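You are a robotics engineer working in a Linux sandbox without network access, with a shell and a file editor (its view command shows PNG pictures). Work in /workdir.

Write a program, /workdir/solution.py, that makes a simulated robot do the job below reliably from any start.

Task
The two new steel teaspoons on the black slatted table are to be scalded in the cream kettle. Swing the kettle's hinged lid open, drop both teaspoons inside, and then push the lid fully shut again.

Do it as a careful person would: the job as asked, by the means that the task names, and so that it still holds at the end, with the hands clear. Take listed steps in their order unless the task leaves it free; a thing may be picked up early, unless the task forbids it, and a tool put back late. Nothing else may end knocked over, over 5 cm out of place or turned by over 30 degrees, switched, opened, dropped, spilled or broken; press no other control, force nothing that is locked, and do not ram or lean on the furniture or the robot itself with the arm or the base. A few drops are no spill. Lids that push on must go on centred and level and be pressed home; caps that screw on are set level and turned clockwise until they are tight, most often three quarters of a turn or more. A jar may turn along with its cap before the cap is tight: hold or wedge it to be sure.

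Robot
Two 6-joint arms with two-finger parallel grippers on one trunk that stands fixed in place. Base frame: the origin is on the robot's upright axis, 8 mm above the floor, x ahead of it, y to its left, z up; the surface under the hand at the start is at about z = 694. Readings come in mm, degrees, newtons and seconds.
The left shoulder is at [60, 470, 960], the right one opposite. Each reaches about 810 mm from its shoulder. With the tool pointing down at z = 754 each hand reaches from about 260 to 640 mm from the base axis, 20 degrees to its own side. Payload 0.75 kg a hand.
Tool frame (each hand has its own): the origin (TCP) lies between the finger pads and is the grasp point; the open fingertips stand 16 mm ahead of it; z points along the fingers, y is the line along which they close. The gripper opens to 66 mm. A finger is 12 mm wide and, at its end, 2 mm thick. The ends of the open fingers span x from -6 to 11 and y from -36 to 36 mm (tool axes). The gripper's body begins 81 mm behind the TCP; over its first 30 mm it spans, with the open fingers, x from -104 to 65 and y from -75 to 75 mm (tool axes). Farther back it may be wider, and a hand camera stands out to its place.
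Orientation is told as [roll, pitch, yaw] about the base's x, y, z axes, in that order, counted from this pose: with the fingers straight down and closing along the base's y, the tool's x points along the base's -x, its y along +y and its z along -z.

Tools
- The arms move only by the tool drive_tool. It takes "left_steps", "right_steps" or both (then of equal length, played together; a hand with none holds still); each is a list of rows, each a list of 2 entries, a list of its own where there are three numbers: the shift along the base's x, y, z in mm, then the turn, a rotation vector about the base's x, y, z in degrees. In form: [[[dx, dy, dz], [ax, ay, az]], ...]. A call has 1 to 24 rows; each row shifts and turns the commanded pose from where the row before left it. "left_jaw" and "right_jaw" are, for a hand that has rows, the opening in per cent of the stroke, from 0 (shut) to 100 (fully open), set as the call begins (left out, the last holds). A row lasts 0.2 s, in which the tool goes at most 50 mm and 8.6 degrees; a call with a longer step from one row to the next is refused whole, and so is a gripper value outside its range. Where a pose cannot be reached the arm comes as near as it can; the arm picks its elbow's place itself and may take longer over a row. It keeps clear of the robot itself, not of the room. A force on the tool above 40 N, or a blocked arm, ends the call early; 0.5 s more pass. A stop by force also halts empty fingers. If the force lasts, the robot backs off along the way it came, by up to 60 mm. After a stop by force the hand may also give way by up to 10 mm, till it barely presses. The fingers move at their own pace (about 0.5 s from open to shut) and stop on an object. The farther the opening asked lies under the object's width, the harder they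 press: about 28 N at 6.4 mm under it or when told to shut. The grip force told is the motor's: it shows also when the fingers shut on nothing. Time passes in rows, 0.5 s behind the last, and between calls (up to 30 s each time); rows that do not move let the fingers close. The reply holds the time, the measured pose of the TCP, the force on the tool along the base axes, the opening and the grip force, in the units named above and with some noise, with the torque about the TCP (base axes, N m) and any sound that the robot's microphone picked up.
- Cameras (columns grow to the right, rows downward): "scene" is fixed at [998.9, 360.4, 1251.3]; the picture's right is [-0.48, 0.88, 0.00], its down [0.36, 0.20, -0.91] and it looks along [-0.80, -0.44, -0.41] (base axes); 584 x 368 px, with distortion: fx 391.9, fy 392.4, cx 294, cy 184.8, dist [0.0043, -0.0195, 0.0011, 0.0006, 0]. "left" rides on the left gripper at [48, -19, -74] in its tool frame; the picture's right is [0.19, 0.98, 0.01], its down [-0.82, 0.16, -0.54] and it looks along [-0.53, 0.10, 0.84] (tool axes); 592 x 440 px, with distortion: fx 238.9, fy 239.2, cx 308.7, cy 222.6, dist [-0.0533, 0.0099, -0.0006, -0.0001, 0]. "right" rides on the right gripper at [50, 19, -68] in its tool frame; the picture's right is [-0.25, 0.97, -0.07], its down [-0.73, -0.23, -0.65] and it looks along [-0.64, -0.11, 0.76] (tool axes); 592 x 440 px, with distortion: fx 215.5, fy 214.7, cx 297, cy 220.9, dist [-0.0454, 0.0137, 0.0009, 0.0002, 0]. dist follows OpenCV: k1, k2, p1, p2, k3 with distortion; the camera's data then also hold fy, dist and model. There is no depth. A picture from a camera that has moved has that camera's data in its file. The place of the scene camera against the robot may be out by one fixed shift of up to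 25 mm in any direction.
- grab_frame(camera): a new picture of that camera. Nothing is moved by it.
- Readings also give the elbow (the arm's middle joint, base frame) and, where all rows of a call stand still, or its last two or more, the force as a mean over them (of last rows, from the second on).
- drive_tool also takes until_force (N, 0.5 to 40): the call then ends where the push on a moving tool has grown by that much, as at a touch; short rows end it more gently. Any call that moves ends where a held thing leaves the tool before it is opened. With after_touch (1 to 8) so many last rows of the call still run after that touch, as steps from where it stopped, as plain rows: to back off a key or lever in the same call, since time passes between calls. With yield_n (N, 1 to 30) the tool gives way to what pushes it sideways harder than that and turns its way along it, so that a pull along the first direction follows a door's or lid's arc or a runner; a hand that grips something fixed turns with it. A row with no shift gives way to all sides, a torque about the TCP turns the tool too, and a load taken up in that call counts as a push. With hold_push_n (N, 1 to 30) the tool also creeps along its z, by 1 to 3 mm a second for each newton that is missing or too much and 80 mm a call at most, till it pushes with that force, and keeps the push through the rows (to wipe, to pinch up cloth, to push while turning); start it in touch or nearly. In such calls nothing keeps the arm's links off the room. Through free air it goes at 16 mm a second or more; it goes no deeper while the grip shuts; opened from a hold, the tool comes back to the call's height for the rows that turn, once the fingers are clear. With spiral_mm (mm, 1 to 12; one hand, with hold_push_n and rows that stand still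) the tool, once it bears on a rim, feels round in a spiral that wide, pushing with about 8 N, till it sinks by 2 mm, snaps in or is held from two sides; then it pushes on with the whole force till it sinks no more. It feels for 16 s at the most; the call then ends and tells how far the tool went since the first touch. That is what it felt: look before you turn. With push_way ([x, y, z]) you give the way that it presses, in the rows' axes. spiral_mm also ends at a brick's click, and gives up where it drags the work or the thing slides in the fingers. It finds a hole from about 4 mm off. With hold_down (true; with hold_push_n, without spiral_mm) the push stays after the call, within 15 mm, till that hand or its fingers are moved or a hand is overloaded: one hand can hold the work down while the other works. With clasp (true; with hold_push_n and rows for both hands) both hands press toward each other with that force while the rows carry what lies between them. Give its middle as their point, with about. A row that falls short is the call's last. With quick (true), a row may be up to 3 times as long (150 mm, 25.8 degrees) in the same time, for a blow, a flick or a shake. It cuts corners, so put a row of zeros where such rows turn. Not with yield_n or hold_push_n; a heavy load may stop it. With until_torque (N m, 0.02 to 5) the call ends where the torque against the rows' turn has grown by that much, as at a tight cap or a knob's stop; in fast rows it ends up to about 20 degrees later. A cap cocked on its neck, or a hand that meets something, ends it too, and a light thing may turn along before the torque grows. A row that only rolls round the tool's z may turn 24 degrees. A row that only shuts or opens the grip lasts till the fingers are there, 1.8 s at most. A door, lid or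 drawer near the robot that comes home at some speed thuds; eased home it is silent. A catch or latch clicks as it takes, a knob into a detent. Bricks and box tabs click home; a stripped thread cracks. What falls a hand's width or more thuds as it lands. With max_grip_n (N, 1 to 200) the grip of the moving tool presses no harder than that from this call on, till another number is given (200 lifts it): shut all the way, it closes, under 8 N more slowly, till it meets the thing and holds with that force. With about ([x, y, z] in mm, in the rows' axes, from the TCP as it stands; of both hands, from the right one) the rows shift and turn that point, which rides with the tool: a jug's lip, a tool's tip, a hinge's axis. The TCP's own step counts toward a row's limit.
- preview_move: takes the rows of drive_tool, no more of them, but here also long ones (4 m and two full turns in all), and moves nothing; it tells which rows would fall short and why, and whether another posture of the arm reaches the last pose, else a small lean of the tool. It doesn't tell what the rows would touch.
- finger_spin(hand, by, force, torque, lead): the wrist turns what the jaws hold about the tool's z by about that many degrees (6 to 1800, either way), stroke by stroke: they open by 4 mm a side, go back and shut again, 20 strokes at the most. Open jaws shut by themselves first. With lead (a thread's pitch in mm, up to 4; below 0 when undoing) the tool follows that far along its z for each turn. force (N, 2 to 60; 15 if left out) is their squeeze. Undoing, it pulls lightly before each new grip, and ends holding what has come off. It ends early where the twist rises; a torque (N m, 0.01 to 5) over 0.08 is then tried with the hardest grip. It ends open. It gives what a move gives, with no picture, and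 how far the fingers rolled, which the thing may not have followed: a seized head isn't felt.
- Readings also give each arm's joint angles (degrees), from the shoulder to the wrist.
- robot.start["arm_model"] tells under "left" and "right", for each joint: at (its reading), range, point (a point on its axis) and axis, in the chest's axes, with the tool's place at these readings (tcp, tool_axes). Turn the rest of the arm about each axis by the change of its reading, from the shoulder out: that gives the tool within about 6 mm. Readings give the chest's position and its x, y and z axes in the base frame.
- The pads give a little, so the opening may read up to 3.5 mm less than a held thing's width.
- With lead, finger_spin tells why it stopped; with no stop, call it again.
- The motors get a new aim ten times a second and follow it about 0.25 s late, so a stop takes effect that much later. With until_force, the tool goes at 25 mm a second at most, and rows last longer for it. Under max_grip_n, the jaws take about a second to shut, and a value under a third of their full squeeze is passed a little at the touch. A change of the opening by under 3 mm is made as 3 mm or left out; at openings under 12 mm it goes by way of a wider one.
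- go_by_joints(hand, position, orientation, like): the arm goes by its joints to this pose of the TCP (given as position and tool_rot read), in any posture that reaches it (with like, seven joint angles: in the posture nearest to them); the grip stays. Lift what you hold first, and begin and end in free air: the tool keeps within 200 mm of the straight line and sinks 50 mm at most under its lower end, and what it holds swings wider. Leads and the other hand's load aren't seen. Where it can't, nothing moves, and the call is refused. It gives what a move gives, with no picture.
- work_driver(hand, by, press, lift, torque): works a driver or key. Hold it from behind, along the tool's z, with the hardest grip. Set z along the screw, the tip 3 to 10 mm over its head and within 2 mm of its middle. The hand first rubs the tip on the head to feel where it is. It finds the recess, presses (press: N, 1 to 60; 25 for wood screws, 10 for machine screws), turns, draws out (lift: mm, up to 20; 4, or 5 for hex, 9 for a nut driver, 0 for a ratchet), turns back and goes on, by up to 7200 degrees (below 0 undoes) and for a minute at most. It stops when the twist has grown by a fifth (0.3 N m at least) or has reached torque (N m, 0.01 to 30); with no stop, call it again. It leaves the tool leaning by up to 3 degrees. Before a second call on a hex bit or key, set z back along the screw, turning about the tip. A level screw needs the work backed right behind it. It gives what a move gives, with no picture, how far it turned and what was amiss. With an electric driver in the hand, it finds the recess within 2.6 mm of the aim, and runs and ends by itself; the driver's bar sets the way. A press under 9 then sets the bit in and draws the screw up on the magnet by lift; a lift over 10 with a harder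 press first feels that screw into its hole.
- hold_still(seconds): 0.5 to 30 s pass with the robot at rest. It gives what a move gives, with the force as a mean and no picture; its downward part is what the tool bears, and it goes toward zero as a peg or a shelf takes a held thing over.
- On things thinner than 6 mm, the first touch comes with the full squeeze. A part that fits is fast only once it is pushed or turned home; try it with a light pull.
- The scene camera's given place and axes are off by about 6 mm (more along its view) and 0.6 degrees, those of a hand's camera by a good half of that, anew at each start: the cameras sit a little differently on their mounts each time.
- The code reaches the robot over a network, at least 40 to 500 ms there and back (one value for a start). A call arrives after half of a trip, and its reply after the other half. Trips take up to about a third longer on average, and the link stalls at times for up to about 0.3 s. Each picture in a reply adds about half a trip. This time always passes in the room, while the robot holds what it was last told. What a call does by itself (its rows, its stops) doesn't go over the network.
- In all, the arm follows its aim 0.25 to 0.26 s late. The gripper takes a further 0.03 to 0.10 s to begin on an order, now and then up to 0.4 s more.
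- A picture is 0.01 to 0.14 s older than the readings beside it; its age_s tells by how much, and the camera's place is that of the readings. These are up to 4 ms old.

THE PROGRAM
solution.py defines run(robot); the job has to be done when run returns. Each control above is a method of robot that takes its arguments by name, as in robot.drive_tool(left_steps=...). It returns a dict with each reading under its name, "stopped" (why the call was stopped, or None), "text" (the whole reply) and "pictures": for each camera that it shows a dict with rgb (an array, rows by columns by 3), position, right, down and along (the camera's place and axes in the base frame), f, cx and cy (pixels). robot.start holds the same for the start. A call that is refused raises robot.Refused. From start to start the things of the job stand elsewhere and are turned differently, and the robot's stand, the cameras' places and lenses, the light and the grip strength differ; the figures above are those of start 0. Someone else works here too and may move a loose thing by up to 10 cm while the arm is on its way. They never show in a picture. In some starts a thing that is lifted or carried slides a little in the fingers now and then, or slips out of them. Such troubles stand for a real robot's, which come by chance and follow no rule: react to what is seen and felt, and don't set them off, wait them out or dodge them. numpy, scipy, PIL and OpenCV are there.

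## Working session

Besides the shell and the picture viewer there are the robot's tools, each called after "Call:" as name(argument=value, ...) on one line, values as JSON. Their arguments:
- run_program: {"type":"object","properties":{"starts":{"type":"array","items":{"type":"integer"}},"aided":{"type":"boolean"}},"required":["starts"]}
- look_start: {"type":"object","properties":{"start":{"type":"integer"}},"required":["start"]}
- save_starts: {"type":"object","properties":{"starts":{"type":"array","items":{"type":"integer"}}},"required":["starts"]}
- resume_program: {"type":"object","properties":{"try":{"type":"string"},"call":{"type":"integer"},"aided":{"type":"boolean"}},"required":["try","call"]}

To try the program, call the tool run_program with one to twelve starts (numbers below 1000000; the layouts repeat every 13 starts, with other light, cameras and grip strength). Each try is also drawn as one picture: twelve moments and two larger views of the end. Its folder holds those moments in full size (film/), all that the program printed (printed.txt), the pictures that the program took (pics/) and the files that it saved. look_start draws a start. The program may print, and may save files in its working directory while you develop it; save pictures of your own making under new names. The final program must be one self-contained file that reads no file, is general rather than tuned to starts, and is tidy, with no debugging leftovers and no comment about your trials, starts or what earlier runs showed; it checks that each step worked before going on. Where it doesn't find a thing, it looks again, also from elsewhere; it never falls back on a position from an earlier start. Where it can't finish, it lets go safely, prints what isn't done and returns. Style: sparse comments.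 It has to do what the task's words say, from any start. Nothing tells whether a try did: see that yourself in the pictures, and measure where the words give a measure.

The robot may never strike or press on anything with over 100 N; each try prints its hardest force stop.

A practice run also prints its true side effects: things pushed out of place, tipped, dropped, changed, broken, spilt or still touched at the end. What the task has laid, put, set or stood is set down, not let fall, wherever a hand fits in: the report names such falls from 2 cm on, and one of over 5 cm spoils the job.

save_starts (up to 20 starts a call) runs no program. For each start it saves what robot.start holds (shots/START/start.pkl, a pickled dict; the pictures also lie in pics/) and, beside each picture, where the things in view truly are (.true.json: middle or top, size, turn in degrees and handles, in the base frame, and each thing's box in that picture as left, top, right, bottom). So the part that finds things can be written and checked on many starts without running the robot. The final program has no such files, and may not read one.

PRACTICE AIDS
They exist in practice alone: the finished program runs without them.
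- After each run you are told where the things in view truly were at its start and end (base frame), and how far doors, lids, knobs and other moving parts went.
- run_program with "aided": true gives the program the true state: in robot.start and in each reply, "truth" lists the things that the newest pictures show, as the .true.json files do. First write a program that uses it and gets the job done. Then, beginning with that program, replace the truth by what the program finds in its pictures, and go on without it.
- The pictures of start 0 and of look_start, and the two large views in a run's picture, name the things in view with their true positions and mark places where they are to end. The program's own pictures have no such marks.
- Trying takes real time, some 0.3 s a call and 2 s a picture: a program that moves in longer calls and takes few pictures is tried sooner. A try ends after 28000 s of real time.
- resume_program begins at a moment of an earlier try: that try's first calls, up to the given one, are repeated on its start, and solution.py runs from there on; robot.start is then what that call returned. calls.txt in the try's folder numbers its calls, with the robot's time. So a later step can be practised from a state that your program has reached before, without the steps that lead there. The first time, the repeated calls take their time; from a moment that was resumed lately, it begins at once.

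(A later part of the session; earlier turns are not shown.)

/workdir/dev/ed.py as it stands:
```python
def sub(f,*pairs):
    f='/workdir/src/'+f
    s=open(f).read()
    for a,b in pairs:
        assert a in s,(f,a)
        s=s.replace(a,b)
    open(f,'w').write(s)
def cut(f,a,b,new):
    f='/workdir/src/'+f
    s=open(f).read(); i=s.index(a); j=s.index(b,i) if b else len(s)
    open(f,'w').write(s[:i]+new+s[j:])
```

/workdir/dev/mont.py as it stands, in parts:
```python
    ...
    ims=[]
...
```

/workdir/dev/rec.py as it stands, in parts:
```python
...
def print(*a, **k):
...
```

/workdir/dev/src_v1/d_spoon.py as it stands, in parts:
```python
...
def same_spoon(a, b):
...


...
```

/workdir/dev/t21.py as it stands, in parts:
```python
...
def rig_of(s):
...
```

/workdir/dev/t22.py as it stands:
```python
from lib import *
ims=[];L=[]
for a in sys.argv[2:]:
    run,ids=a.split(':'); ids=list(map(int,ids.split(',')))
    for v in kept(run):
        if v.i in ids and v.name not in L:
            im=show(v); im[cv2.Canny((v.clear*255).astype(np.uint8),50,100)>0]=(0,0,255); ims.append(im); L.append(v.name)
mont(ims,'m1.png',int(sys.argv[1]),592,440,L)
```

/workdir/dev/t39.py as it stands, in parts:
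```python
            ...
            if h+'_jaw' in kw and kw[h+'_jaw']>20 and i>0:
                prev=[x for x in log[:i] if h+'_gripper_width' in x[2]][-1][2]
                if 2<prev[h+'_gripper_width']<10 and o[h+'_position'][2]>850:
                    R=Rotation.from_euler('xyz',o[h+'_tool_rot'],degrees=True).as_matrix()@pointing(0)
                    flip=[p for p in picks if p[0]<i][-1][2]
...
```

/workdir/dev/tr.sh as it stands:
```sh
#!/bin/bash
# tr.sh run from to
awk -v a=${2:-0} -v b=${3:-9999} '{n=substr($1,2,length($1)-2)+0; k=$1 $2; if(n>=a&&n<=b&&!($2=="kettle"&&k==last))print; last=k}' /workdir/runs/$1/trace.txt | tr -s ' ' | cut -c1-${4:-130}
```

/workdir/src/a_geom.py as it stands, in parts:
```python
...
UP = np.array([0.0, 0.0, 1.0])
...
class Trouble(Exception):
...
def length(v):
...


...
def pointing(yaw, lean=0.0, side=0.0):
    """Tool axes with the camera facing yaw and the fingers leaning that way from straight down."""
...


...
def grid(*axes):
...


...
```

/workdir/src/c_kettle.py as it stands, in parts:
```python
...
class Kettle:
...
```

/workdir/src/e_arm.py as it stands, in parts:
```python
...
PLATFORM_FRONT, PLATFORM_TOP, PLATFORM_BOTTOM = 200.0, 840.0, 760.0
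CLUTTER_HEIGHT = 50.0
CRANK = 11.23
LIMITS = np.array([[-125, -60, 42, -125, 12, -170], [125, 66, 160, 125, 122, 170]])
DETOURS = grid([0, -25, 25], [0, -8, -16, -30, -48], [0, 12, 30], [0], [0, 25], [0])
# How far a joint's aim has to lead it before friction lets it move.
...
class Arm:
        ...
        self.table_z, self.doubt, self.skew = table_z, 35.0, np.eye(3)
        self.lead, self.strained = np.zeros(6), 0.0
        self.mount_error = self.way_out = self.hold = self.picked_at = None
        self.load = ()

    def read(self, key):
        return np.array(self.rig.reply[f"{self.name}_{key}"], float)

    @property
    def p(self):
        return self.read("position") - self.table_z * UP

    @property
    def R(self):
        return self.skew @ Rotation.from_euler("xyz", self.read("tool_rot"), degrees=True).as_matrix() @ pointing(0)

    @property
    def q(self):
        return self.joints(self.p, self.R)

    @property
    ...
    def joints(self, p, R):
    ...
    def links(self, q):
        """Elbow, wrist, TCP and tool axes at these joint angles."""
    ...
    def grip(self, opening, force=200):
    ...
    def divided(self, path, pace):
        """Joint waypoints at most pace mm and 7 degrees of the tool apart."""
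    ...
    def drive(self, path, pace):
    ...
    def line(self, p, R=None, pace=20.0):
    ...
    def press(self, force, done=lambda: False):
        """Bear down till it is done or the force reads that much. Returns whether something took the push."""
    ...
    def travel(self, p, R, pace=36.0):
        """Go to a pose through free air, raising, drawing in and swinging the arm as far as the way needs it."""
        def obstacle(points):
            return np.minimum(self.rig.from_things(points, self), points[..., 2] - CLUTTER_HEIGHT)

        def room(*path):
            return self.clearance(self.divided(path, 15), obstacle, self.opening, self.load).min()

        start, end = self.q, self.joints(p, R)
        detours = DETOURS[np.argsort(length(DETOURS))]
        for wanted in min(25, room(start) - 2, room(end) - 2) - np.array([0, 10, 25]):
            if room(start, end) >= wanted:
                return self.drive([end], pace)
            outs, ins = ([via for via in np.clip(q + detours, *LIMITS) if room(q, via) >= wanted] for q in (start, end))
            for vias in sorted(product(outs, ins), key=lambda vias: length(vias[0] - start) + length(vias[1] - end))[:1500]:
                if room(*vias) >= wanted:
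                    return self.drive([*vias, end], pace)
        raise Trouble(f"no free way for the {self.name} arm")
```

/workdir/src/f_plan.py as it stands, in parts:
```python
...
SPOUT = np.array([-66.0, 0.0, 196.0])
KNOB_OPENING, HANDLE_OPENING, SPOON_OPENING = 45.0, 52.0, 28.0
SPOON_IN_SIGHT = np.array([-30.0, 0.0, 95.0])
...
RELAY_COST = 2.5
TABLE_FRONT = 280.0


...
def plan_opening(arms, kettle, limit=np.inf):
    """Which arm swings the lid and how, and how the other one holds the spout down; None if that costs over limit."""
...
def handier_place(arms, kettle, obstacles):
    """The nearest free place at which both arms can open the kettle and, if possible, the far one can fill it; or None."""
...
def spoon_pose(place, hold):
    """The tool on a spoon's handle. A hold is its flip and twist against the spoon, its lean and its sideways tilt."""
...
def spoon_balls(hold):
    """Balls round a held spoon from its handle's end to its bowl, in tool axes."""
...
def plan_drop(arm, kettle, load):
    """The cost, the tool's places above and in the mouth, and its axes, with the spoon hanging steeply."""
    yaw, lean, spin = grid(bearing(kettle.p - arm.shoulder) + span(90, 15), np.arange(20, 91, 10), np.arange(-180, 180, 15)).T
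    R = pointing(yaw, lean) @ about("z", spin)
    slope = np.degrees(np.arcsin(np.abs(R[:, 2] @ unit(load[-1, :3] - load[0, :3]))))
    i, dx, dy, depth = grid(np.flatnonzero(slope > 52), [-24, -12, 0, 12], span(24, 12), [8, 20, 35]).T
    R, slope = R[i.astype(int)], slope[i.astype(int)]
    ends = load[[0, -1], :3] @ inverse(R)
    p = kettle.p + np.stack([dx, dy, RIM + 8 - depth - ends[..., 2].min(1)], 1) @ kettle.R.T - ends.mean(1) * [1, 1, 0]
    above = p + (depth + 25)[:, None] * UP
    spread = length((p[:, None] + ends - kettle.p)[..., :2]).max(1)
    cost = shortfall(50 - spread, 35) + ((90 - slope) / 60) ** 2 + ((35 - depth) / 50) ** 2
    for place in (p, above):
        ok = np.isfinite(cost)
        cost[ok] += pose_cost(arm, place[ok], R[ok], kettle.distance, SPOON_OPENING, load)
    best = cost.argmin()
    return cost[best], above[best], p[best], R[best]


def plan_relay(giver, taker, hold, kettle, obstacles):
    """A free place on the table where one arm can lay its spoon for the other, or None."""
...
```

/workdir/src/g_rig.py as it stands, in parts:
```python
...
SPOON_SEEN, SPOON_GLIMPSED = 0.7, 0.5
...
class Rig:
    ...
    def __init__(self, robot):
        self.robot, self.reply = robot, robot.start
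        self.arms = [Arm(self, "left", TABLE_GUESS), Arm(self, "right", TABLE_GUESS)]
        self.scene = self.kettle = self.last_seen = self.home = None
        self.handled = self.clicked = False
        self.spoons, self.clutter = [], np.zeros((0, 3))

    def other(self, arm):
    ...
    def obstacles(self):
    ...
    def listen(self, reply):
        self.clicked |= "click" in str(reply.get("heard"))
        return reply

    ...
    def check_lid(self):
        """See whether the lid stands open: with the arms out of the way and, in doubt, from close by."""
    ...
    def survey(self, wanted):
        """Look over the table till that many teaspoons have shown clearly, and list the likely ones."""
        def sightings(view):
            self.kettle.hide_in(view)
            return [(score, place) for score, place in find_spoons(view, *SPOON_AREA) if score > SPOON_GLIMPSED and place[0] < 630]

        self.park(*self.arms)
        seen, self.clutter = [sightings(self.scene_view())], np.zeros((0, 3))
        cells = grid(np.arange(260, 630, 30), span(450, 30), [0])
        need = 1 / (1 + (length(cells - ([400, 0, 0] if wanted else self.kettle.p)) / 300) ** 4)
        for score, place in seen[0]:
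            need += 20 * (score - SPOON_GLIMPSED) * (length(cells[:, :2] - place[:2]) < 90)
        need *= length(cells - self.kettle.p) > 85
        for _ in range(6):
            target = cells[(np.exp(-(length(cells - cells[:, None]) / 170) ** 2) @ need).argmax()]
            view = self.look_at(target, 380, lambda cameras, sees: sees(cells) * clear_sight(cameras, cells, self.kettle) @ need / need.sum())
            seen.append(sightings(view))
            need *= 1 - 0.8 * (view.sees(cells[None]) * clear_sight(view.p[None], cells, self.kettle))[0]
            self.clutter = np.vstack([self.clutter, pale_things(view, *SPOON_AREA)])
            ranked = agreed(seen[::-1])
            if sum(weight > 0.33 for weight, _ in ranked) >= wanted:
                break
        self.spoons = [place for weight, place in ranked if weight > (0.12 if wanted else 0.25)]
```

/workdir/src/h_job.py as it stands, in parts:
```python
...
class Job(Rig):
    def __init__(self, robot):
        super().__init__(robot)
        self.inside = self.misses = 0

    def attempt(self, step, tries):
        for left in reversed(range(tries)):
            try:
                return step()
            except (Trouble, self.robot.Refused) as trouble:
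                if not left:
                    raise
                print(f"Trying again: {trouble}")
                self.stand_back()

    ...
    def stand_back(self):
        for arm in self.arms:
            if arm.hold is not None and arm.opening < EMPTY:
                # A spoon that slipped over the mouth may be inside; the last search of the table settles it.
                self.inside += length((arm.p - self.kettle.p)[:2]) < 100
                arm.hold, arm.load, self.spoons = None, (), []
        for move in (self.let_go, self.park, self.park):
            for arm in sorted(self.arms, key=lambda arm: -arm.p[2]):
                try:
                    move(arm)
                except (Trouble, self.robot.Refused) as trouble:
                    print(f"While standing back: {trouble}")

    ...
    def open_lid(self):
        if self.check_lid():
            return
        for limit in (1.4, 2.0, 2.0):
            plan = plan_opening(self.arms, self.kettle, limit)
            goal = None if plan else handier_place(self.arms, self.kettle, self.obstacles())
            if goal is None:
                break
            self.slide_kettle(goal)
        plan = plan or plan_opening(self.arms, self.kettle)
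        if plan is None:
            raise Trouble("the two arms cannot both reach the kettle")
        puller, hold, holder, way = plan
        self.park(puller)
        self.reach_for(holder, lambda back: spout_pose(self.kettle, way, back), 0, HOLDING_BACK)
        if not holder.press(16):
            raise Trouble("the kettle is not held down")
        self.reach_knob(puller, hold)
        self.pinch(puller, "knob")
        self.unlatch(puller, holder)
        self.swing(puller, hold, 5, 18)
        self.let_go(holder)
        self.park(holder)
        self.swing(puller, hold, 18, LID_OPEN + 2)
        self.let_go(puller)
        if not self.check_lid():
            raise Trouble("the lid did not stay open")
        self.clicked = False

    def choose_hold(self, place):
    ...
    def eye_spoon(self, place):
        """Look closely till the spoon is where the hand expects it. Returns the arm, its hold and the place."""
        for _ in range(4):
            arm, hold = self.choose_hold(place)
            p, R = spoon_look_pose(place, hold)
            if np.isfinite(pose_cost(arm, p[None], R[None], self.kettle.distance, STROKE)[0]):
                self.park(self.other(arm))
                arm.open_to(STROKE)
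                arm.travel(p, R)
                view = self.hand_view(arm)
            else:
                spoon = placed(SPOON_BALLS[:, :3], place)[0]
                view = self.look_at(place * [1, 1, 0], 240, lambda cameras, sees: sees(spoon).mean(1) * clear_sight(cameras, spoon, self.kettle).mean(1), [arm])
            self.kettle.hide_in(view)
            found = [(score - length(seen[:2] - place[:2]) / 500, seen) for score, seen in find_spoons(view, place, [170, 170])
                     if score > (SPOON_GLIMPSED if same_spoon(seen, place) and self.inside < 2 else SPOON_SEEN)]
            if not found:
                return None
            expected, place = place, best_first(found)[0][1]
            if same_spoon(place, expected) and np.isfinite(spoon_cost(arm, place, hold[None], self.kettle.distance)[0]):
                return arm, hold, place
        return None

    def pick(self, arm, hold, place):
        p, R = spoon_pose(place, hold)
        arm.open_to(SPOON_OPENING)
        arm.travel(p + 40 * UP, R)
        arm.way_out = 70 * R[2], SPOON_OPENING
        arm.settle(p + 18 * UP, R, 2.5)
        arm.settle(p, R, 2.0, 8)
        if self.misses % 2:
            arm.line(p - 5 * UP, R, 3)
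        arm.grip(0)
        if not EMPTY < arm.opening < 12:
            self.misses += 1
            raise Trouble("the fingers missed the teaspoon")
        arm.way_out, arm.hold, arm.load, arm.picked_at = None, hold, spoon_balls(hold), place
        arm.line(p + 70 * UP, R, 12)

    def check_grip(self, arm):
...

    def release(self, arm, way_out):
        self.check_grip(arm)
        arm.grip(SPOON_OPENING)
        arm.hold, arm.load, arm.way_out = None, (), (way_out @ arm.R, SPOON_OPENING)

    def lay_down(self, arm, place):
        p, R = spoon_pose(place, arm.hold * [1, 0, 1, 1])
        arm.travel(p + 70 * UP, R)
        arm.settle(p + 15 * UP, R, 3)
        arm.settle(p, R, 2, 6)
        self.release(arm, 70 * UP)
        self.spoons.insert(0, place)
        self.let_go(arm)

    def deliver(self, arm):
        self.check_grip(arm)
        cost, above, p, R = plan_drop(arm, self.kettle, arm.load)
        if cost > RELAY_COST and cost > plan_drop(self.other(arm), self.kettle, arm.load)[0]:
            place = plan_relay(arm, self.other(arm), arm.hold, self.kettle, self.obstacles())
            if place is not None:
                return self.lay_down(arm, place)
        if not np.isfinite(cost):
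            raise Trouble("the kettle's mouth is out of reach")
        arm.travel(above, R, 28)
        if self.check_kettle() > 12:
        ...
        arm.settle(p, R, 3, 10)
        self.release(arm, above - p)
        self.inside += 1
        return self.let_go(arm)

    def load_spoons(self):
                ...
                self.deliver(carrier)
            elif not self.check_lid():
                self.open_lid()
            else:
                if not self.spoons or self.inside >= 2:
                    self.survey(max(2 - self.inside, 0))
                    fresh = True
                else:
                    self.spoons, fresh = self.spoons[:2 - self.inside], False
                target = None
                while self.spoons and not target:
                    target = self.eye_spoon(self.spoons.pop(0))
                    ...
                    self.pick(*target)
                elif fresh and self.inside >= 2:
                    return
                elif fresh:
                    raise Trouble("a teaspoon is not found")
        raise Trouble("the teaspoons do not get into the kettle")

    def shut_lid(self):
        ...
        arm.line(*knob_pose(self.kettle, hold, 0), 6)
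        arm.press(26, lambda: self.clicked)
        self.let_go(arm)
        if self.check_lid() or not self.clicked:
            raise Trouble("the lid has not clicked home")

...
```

```bash
cd /workdir/dev; cat > t40.py <<'E'
# all stops
from lib import *
for d in sorted(glob.glob('/workdir/runs/'+sys.argv[1])):
    try: log=pickle.load(open(d+'/log.pkl','rb'))
    except Exception: continue
    for i,(n,kw,o) in enumerate(log):
        if o.get('stopped'):
            h='left' if 'left_steps' in kw else 'right'
            print(d[-12:],i,h,np.round(o[h+'_position']),o['stopped'][:70],o.get('heard'))
E
python t40.py '01[0-7]*' | grep -i left.the; cat t30.py; cat t21.py | head -30; cat replay.py
```

```text
s/014_start0 122 left [319. 264. 755.] stopped in row 5 (left hand): the held thing left the tool; the comman None
s/014_start2 175 right [ 483. -158.  999.] stopped in row 24 (right hand): the held thing left the tool; the comm None
/015_start11 83 right [ 385. -210.  976.] stopped in row 6 (right hand): the held thing left the tool; the comma None
s/015_start4 250 right [296.  36. 883.] stopped in row 5 (right hand): the held thing left the tool; the comma None
s/016_start0 113 left [432. 123. 773.] stopped in row 9 (left hand): the held thing left the tool; the comman None
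s/016_start2 96 right [ 513. -237.  983.] stopped in row 10 (right hand): the held thing left the tool; the comm None
s/017_start0 150 left [280. 238. 757.] stopped in row 6 (left hand): the held thing left the tool; the comman None
from t21 import *
np.set_printoptions(precision=1)
def cost(j,k):
    for l in (.4,.6,.8,1,1.3,1.6,2,3,5):
        p=plan_opening(j.arms,k,l)
        if p: return l,p[0].name[0],p[1],p[3][:,2]*10
    return None
for dx in (0,60):
  for s in range(13):
    j=rig_of(s); k=j.kettle; k=Kettle(k.p[0]+dx,k.p[1],k.yaw); t0=time.time(); c=cost(j,k); out=''
    if not c or c[0]>1.3:
        t0=time.time(); g=handier_place(j.arms,k,j.obstacles()); out=('shift',g and ((g.p-k.p)[:2],g.yaw-k.yaw,cost(j,g)),round(time.time()-t0))
    print(s,dx,str((c,out)).replace('array','').replace('np.float64',''))
from lib import *
import time
class O: pass
def rig_of(s):
    d=start(s); r=O(); r.start=d; j=Job(r)
    for a in j.arms: a.table_z=named(d['truth'],'kettle')[0]['foot_top_z'][0]
    j.kettle=Kettle(*tkettle(d['truth'])); j.spoons=[np.array([*t['centre'][:2],t['yaw']]) for t in named(d['truth'],'teaspoon')]
    return j
if __name__=='__main__':
  print({named(start(s)['truth'],'kettle lid')[0]['now'] for s in range(40)})
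  for s in range(13):
    j=rig_of(s); k=j.kettle; t0=time.time()
    if not plan_opening(j.arms,k,1.3):
        g=handier_place(j.arms,k,j.obstacles()); print(s,'shift',g and (g.p-k.p,g.yaw-k.yaw),round(time.time()-t0)); k=g or k
    j.kettle=Kettle(*k.p[:2],k.yaw,82)
    for pl in j.spoons:
        t0=time.time()
        print(s,pl,[(a.name[0],h.tolist(),round(float(c),2),round(float(plan_drop(a,j.kettle,spoon_balls(h))[0]),2)) for a in j.arms for c,h in spoon_holds(a,pl,j.kettle.distance)],round(time.time()-t0,1))
from lib import *
class End(BaseException): pass
class Fake:
    class Refused(Exception): pass
    def __init__(s,run,upto):
        s.log=pickle.load(open(f'/workdir/runs/{run}/log.pkl','rb')); s.start=s.log[0][2]; s.i=0; s.upto=upto
    def __getattr__(s,n):
        def g(**kw):
            if s.i>=s.upto or s.i+1>=len(s.log) or s.log[s.i+1][0]!=n: raise End
            s.i+=1; return s.log[s.i][2]
        return g
def state(run,i):
    """A rig at call i, with the true kettle."""
    log=pickle.load(open(f'/workdir/runs/{run}/log.pkl','rb'))
    class O: start=log[0][2]
    j=Job(O); j.reply=next(o for n,kw,o in log[i::-1] if 'left_position' in o)
    l=next(named(o['truth'],'kettle lid') for n,kw,o in log[i::-1] if named(o.get('truth') or [],'kettle lid'))[0]
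    yaw=bearing(np.array(l['axis']))-90; c=np.array(l['pivot'])-HINGE[0]*heading(yaw); j.kettle=Kettle(*c[:2],yaw,l['now'])
    for a in j.arms: a.table_z=c[2]-199
    return j
```

```bash
cd /workdir/dev; cat > t41.py <<'E'
# carry paths for all layouts
from t21 import *
np.set_printoptions(precision=0)
def put(j,a,p,R,w):
    j.reply=dict(j.reply); j.reply[a.name+'_position']=p+a.table_z*UP; j.reply[a.name+'_tool_rot']=Rotation.from_matrix(R@pointing(0).T).as_euler('xyz',degrees=True); j.reply[a.name+'_gripper_width']=w
G=pickle.load(open('goals.pkl','rb')) if os.path.exists('goals.pkl') else {}
for s in range(13):
  for dx in (0,60):
    j=rig_of(s); k=j.kettle; k=Kettle(k.p[0]+dx,k.p[1],k.yaw)
    if (s,dx) not in G:
        g=k if plan_opening(j.arms,k,1.4) else handier_place(j.arms,k,j.obstacles()) or k
        G[s,dx]=(*g.p[:2],g.yaw); pickle.dump(G,open('goals.pkl','wb'))
    j.kettle=Kettle(*G[s,dx],82); out=[]
    todo=list(j.spoons)
    while todo:
        pl=todo.pop(0)
        for a in j.arms: put(j,a,np.array([330,540*a.side,420.]),pointing(75*a.side,20),66)
        a,hold=j.choose_hold(pl); p,R=spoon_pose(pl,hold); put(j,a,p+70*UP,R,6); a.load=spoon_balls(hold)
        cost,above,p,R=plan_drop(a,j.kettle,a.load); tag=''
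        if cost>RELAY_COST and cost>plan_drop(j.other(a),j.kettle,a.load)[0]:
            place=plan_relay(a,j.other(a),hold,j.kettle,j.obstacles())
            if place is not None:
                p,R=spoon_pose(place,hold*[1,0,1,1]); above=p+70*UP; todo.insert(0,place); tag='relay'
        got=[]
        a.drive=lambda path,pace: got.append(a.divided([a.q,*path],pace))
        t0=time.time()
        try:
            a.travel(above,R,28); P=a.links(got[0])[2]
            out.append(f'{a.name[0]}{tag} c{cost:.1f} n{len(P)} x{P[:,0].min():.0f} z{P[:,2].max():.0f} b{(R@(a.load[-1,:3]-a.load[0,:3]))[2]:.0f} t{time.time()-t0:.0f}')
        except Trouble as e: out.append(str(e))
        a.load=()
        if len(out)>5: break
    print(s,dx,np.array(G[s,dx]),' | '.join(out),flush=True)
E
python t41.py
```

```text
0 0 [ 436.  -84. -277.] l c0.6 n52 x385 z474 b-121 t1 | l c0.6 n42 x137 z295 b121 t0
0 60 [ 479.  -66. -277.] l c0.5 n46 x443 z392 b-121 t0 | l c0.6 n43 x315 z481 b-116 t0
1 0 [ 363. -159.   -9.] l c0.1 n33 x343 z485 b-119 t0 | l c0.1 n39 x350 z394 b-119 t0
1 60 [ 394. -156.   -9.] l c0.1 n32 x355 z488 b-119 t0 | l c0.1 n39 x354 z396 b-119 t0
2 0 [ 458. -212.  -25.] r c0.0 n31 x408 z360 b-121 t1 | l c0.8 n27 x406 z388 b120 t0
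2 60 [ 452. -205.  -25.] r c0.0 n32 x408 z359 b-121 t0 | l c0.4 n37 x400 z413 b-121 t0
3 0 [ 485.  -35. -104.] l c0.1 n34 x376 z474 b-119 t0 | l c0.1 n36 x305 z389 b-119 t0
3 60 [ 545.  -35. -104.] l c0.0 n35 x376 z486 b-119 t0 | l c0.0 n36 x305 z394 b-119 t0
4 0 [ 452. -184. -383.] l c0.4 n27 x353 z404 b-119 t0 | l c0.4 n28 x442 z404 b-119 t0
4 60 [ 446. -178. -383.] l c0.4 n30 x343 z502 b-121 t0 | l c0.4 n26 x431 z405 b-121 t0
5 0 [488. -12. -90.] l c0.1 n34 x306 z383 b-121 t0 | l c0.1 n33 x368 z383 b-121 t0
5 60 [548. -12. -90.] l c0.1 n32 x315 z302 b-119 t0 | l c0.1 n37 x379 z479 b-119 t0
6 0 [ 437. -203.  -13.] r c0.0 n37 x412 z414 b-120 t0 | l c0.4 n25 x414 z387 b120 t0
6 60 [ 492. -195.  -53.] r c0.0 n36 x422 z428 b-121 t0 | l c1.2 n25 x426 z386 b116 t0
7 0 [ 401.  -64. -200.] l c0.5 n37 x287 z284 b121 t0 | l c0.5 n47 x423 z306 b-121 t0
7 60 [ 461.  -64. -200.] l c1.1 n36 x287 z284 b121 t0 | l c1.1 n45 x424 z306 b-121 t0
8 0 [ 544.  -94. -118.] l c0.2 n22 x379 z383 b120 t0 | l c0.2 n25 x426 z405 b-121 t0
8 60 [597. -87. -98.] l c0.4 n23 x382 z387 b120 t0 | l c0.4 n26 x428 z387 b120 t0
9 0 [ 354. -170.  -18.] r c0.0 n52 x187 z363 b-121 t0 | l c0.1 n33 x345 z394 b-119 t0
9 60 [ 414. -170.  -18.] r c0.0 n49 x378 z428 b-120 t0 | l c0.1 n33 x367 z398 b-119 t0
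10 0 [ 395. -106.   83.] l c0.6 n37 x135 z312 b121 t0 | l c0.9 n38 x359 z460 b120 t0
10 60 [435. -89.  83.] l c0.6 n38 x129 z284 b121 t0 | l c0.7 n37 x398 z480 b-117 t0
11 0 [ 391. -191. -137.] l c0.1 n30 x356 z477 b120 t0 | l c0.1 n38 x358 z497 b-118 t0
11 60 [ 448. -193. -117.] l c0.3 n29 x383 z387 b120 t0 | l c0.3 n36 x439 z409 b-118 t0
12 0 [ 409. -189.  -89.] l c0.2 n38 x373 z492 b-121 t0 | l c0.2 n35 x336 z404 b-121 t0
12 60 [ 469. -189.  -89.] l c0.5 n33 x379 z508 b-120 t0 | l c0.5 n25 x343 z387 b120 t0
```

```bash
cd /workdir/dev; cat > e.py <<'E'
from ed import *
sub('e_arm.py',
("DETOURS = grid([0, -25, 25], [0, -8, -16, -30, -48], [0, 12, 30], [0], [0, 25], [0])",
 "DETOURS = grid([0, -12, 12, -25, 25], [0, -4, -8, -16, -30, -48], [0, 12, 30], [0], [0, 25], [0])"),
("CLUTTER_HEIGHT = 50.0\n","TABLE_FRONT, CLUTTER_HEIGHT = 280.0, 50.0\n"))
sub('f_plan.py',("TABLE_FRONT = 280.0\n",""))
cut('e_arm.py',"        start, end = self.q, self.joints(p, R)",None,'''        def risk(q):
            """A load is carried low and over the table."""
            x, _, z = self.links(q)[2].T
            return bool(len(self.load)) * (0.1 * np.maximum(z - max(p[2], self.p[2]), 0) + np.maximum(TABLE_FRONT + 40 - x, 0))

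        start, end = self.q, self.joints(p, R)
        for wanted in min(25, room(start) - 2, room(end) - 2) - np.array([0, 10, 25]):
            if room(start, end) >= wanted:
                return self.drive([end], pace)
            outs, ins = ([via for via in np.clip(q + DETOURS, *LIMITS) if room(q, via) >= wanted] for q in (start, end))
            first, second = np.reshape(list(product(outs, ins)), (-1, 2, 6)).swapaxes(0, 1)
            cost = length(first - start) + length(second - end) + risk(first) + risk((first + second) / 2) + risk(second)
            for i in np.argsort(cost)[:3000]:
                if room(first[i], second[i]) >= wanted:
                    return self.drive([first[i], second[i], end], pace)
        raise Trouble(f"no free way for the {self.name} arm")
''')
E
python e.py; python t41.py
```

```text
0 0 [ 436.  -84. -277.] l c0.6 n45 x371 z389 b-121 t1 | l c0.6 n34 x321 z462 b121 t1
0 60 [ 479.  -66. -277.] l c0.5 n42 x324 z312 b-121 t1 | l c0.6 n39 x315 z314 b-116 t1
1 0 [ 363. -159.   -9.] l c0.1 n30 x350 z394 b-119 t1 | l c0.1 n37 x352 z348 b-119 t1
1 60 [ 394. -156.   -9.] l c0.1 n31 x355 z348 b-119 t1 | l c0.1 n37 x354 z348 b-119 t1
2 0 [ 458. -212.  -25.] r c0.0 n31 x321 z331 b-121 t1 | l c0.8 n22 x406 z283 b120 t1
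2 60 [ 452. -205.  -25.] r c0.0 n32 x321 z331 b-121 t1 | l c0.4 n35 x400 z361 b-121 t1
3 0 [ 485.  -35. -104.] l c0.1 n33 x376 z301 b-119 t1 | l c0.1 n39 x305 z301 b-119 t1
3 60 [ 545.  -35. -104.] l c0.0 n35 x376 z301 b-119 t1 | l c0.0 n35 x305 z348 b-119 t1
4 0 [ 452. -184. -383.] l c0.4 n29 x354 z301 b-119 t1 | l c0.4 n25 x446 z353 b-119 t1
4 60 [ 446. -178. -383.] l c0.4 n29 x347 z306 b-121 t1 | l c0.4 n23 x437 z356 b-121 t1
5 0 [488. -12. -90.] l c0.1 n34 x311 z306 b-121 t1 | l c0.1 n36 x379 z300 b-121 t1
5 60 [548. -12. -90.] l c0.1 n33 x316 z302 b-119 t1 | l c0.1 n37 x379 z301 b-119 t1
6 0 [ 437. -203.  -13.] r c0.0 n36 x358 z359 b-120 t1 | l c0.4 n22 x412 z335 b120 t1
6 60 [ 492. -195.  -53.] r c0.0 n36 x408 z335 b-121 t1 | l c1.2 n25 x428 z282 b116 t1
7 0 [ 401.  -64. -200.] l c0.5 n35 x287 z284 b121 t1 | l c0.5 n42 x423 z306 b-121 t1
7 60 [ 461.  -64. -200.] l c1.1 n33 x287 z284 b121 t1 | l c1.1 n40 x424 z306 b-121 t1
8 0 [ 544.  -94. -118.] l c0.2 n25 x382 z283 b120 t1 | l c0.2 n24 x426 z306 b-121 t1
8 60 [597. -87. -98.] l c0.4 n20 x382 z335 b120 t1 | l c0.4 n23 x428 z335 b120 t1
9 0 [ 354. -170.  -18.] r c0.0 n54 x345 z363 b-121 t1 | l c0.1 n32 x347 z347 b-119 t1
9 60 [ 414. -170.  -18.] r c0.0 n47 x378 z341 b-120 t1 | l c0.1 n33 x367 z349 b-119 t1
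10 0 [ 395. -106.   83.] l c0.6 n37 x366 z464 b121 t1 | l c0.9 n40 x365 z460 b120 t1
10 60 [435. -89.  83.] l c0.6 n36 x372 z463 b121 t1 | l c0.7 n37 x398 z480 b-117 t1
11 0 [ 391. -191. -137.] l c0.1 n29 x384 z284 b120 t1 | l c0.1 n34 x384 z307 b-118 t1
11 60 [ 448. -193. -117.] l c0.3 n29 x384 z285 b120 t1 | l c0.3 n35 x448 z307 b-118 t1
12 0 [ 409. -189.  -89.] l c0.2 n34 x381 z300 b-121 t1 | l c0.2 n32 x336 z356 b-121 t1
12 60 [ 469. -189.  -89.] l c0.5 n31 x381 z302 b-120 t1 | l c0.5 n22 x343 z335 b120 t1
```

```bash
cd /workdir/dev; ./tr.sh 017_start2 146 156 200; ./tr.sh 017_start4 138 148 200; python t22.py 2 017_start10:141 017_start0:142,156 017_start2:153,154 017_start4:145,146
```

```text
[149] kettle scene (0.16 [ 442.6 -187.5 -27.5 -2.2] 0.00) err [-1.1 -2.9] 0.6 true lid 81.8
[150] spoons scene ((0.31 [ 404.4 -459.4 147.5]) (0.26 [ 632.4 -155.6 163.2]) (0.25 [ 363.1 -465.4 155. ]) (0.25 [345.4 56.7 -81. ])) [([443.0, -182.0], 145.0), ([439.0, -180.0], 66.0)]
[153] spoons left ((0.52 [ 438.3 -36. -178.5]) (0.50 [540.6 -91.6 168. ]) (0.50 [ 452.3 19.2 -179.8]) (0.50 [ 434.3 -91. -178.2])) [([443.0, -182.0], 145.0)]
[153] survey ()
[153] > shut_lid 
[155] kettle scene (0.16 [ 442.4 -187.7 -27.5 -2.5] 0.00) err [-1.4 -3.2] 0.6 true lid 81.8
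[155] > reach_knob right [60. 10. 40.]
[141] kettle scene (0.15 [ 456.9 -190.3 -23.5 -0.2] 0.00) err [-4. 1.9] 0.8 true lid 82.0
[142] spoons scene ((0.44 [252.4 -82.2 78. ]) (0.30 [272.9 277.6 77.8]) (0.29 [ 531.8 -326.8 156. ]) (0.29 [ 238.3 -442.7 75.2])) [([469.0, -191.0], -97.0), ([459.0, -190.0], -72.0)]
[145] spoons left ((0.55 [ 507.4 -46.1 -181.8]) (0.52 [554. -98.1 4.2]) (0.48 [ 505.2 7.4 -178.8]) (0.47 [ 409.2 -46.1 -175.5])) [([469.0, -191.0], -97.0), ([459.0, -190.0], -72.0)]
[145] survey ()
[145] > shut_lid 
[147] kettle scene (0.16 [ 458.2 -189.8 -23.5 0.5] 0.00) err [-2.7 2.4] 0.8 true lid 82.0
[147] > reach_knob right [60. 10. 50.]
```

View /workdir/dev/m1.png

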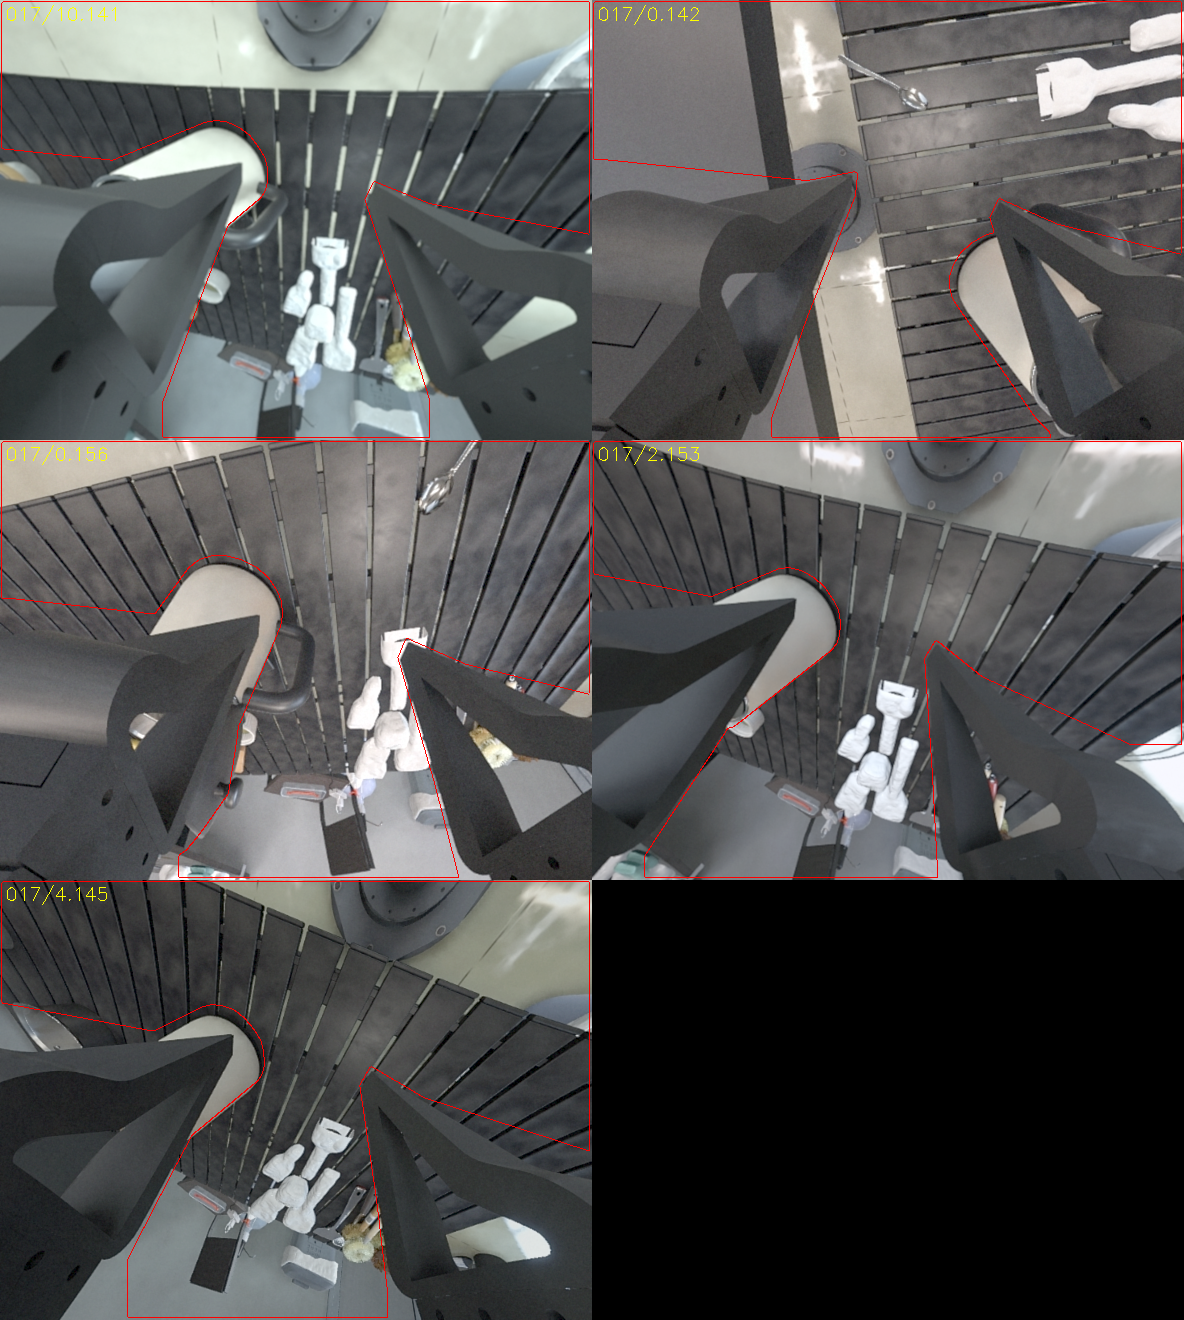

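```bash
cd /workdir/dev; cat > e.py <<'E'
from ed import *
sub('f_plan.py',
("KNOB_OPENING, HANDLE_OPENING, SPOON_OPENING = 45.0, 52.0, 28.0","KNOB_OPENING, HANDLE_OPENING, SPOON_OPENING, DROP_OPENING = 45.0, 52.0, 28.0, 46.0"),
("kettle.distance, SPOON_OPENING, load)","kettle.distance, DROP_OPENING, load)"))
sub('g_rig.py',
("        self.handled = self.clicked = False\n","        self.handled, self.sounds = False, \"\"\n"),
("""        self.clicked |= "click" in str(reply.get("heard"))\n""","""        self.sounds += str(reply.get("heard") or "")\n"""),
("(length(cells - ([400, 0, 0] if wanted else self.kettle.p)) / 300)","(length(cells - self.likely) / 300)"),
("if weight > (0.12 if wanted else 0.25)]","if weight > 0.12]"),
("        self.spoons, self.clutter = [], np.zeros((0, 3))\n","        self.spoons, self.clutter, self.likely = [], np.zeros((0, 3)), np.array([400, 0, 0])\n"))
sub('h_job.py',
("self.inside = self.misses = 0","self.inside = self.maybe_inside = self.misses = 0"),
("""                # A spoon that slipped over the mouth may be inside; the last search of the table settles it.
                self.inside += length((arm.p - self.kettle.p)[:2]) < 100
                arm.hold, arm.load, self.spoons = None, (), []
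""","""                # A spoon that slipped over the mouth may be inside; a search of the table settles it.
                self.maybe_inside += length((arm.p - self.kettle.p)[:2]) < 110
                arm.hold, arm.load, self.spoons, self.likely = None, (), [], arm.p * [1, 1, 0]
"""),
("        self.clicked = False\n","        self.sounds = \"\"\n"),
("""if same_spoon(seen, place) and self.inside < 2 else SPOON_SEEN)]""","""if same_spoon(seen, place) and self.surely_left else SPOON_SEEN)]"""),
("""    def attempt(self, step, tries):""","""    @property
    def surely_left(self):
        return self.inside + self.maybe_inside < 2

    def attempt(self, step, tries):"""),
("""        arm.line(p + 70 * UP, R, 12)
""","""        self.maybe_inside = min(self.maybe_inside, 1 - self.inside)
        arm.line(p + 70 * UP, R, 12)
"""),
("""    def release(self, arm, way_out):
        self.check_grip(arm)
        arm.grip(SPOON_OPENING)
        arm.hold, arm.load, arm.way_out = None, (), (way_out @ arm.R, SPOON_OPENING)
""","""    def release(self, arm, opening, way_out):
        self.check_grip(arm)
        self.sounds = ""
        arm.grip(opening)
        arm.hold, arm.load, arm.way_out = None, (), (way_out @ arm.R, opening)
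"""),
("self.release(arm, 70 * UP)","self.release(arm, SPOON_OPENING, 70 * UP)"),
("""        self.release(arm, above - p)
        self.inside += 1
""","""        self.release(arm, DROP_OPENING, above - p)
        if "thud" not in self.sounds:
            arm.grip(DROP_OPENING + 12)
        self.inside += "thud" in self.sounds
        self.maybe_inside += "thud" not in self.sounds
"""),
("""            elif not self.check_lid():
                self.open_lid()
            else:
                if not self.spoons or self.inside >= 2:
                    self.survey(max(2 - self.inside, 0))
                    fresh = True
                else:
                    self.spoons, fresh = self.spoons[:2 - self.inside], False
                target = None
""","""            elif self.inside == 2:
                return
            elif not self.check_lid():
                self.open_lid()
            else:
                self.spoons = self.spoons[:2 - self.inside]
                fresh, target = not self.spoons, None
                if fresh:
                    self.survey(2 - self.inside)
"""),
("""                elif fresh and self.inside >= 2:
                    return
                elif fresh:
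                    raise Trouble("a teaspoon is not found")
""","""                elif fresh and self.surely_left:
                    raise Trouble("a teaspoon is not found")
                elif fresh:
                    return
"""),
("arm.press(26, lambda: self.clicked)","""arm.press(26, lambda: "click" in self.sounds)"""),
("if self.check_lid() or not self.clicked:","""if self.check_lid() or "click" not in self.sounds:"""))
E
python e.py; grep -n "clicked" ../src/*.py; ./mk.sh dev/dbg.py; python t41.py
```

```text
../src/h_job.py:265:            raise Trouble("the lid has not clicked home")
0 0 [ 436.  -84. -277.] l c1.0 n42 x405 z479 b-121 t1 | l c1.0 n33 x315 z455 b121 t1
0 60 [ 479.  -66. -277.] l c0.9 n44 x317 z300 b-117 t1 | l c1.0 n33 x321 z464 b121 t1
1 0 [ 363. -159.   -9.] l c0.1 n30 x350 z394 b-119 t1 | l c0.1 n37 x352 z348 b-119 t1
1 60 [ 394. -156.   -9.] l c0.1 n31 x355 z348 b-119 t1 | l c0.1 n37 x354 z348 b-119 t1
2 0 [ 458. -212.  -25.] r c0.0 n31 x321 z331 b-121 t1 | l c0.8 n22 x406 z283 b120 t1
2 60 [ 452. -205.  -25.] r c0.0 n32 x321 z331 b-121 t1 | l c0.4 n35 x400 z361 b-121 t1
3 0 [ 485.  -35. -104.] l c0.1 n33 x376 z301 b-119 t1 | l c0.1 n39 x305 z301 b-119 t1
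3 60 [ 545.  -35. -104.] l c0.0 n35 x376 z301 b-119 t1 | l c0.0 n35 x305 z348 b-119 t1
4 0 [ 452. -184. -383.] l c0.4 n35 x354 z353 b-119 t1 | l c0.4 n52 x444 z301 b-119 t1
4 60 [ 446. -178. -383.] l c0.4 n29 x347 z306 b-121 t1 | l c0.4 n23 x437 z356 b-121 t1
5 0 [488. -12. -90.] l c0.1 n39 x316 z300 b-121 t1 | l c0.1 n36 x379 z300 b-121 t1
5 60 [548. -12. -90.] l c0.1 n33 x316 z302 b-119 t1 | l c0.1 n37 x379 z301 b-119 t1
6 0 [ 437. -203.  -13.] r c0.0 n36 x358 z359 b-120 t1 | l c0.4 n22 x412 z335 b120 t1
6 60 [ 492. -195.  -53.] r c0.0 n36 x408 z335 b-121 t1 | l c1.2 n25 x428 z282 b116 t1
7 0 [ 401.  -64. -200.] l c0.9 n35 x287 z284 b121 t1 | l c0.9 n23 x422 z282 b121 t1
7 60 [ 461.  -64. -200.] l c1.8 n32 x287 z284 b121 t1 | l c1.6 n38 x424 z304 b-117 t1
8 0 [ 544.  -94. -118.] l c0.2 n25 x382 z283 b120 t1 | l c0.2 n24 x426 z306 b-121 t1
8 60 [597. -87. -98.] l c0.5 n21 x382 z335 b120 t1 | l c0.5 n30 x428 z335 b120 t1
9 0 [ 354. -170.  -18.] r c0.0 n54 x345 z363 b-121 t1 | l c0.1 n32 x347 z347 b-119 t1
9 60 [ 414. -170.  -18.] r c0.0 n47 x378 z341 b-120 t1 | l c0.1 n33 x367 z349 b-119 t1
10 0 [ 395. -106.   83.] l c1.3 n37 x355 z459 b120 t1 | l c1.4 n39 x359 z481 b-117 t1
10 60 [435. -89.  83.] l c1.1 n36 x372 z463 b121 t1 | l c1.1 n38 x387 z478 b-117 t1
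11 0 [ 391. -191. -137.] l c0.1 n29 x384 z284 b120 t1 | l c0.1 n34 x384 z307 b-118 t1
11 60 [ 448. -193. -117.] l c0.3 n29 x384 z285 b120 t1 | l c0.3 n35 x448 z307 b-118 t1
12 0 [ 409. -189.  -89.] l c0.2 n34 x381 z300 b-121 t1 | l c0.2 n32 x336 z356 b-121 t1
12 60 [ 469. -189.  -89.] l c0.5 n31 x381 z302 b-120 t1 | l c0.5 n22 x343 z335 b120 t1
```

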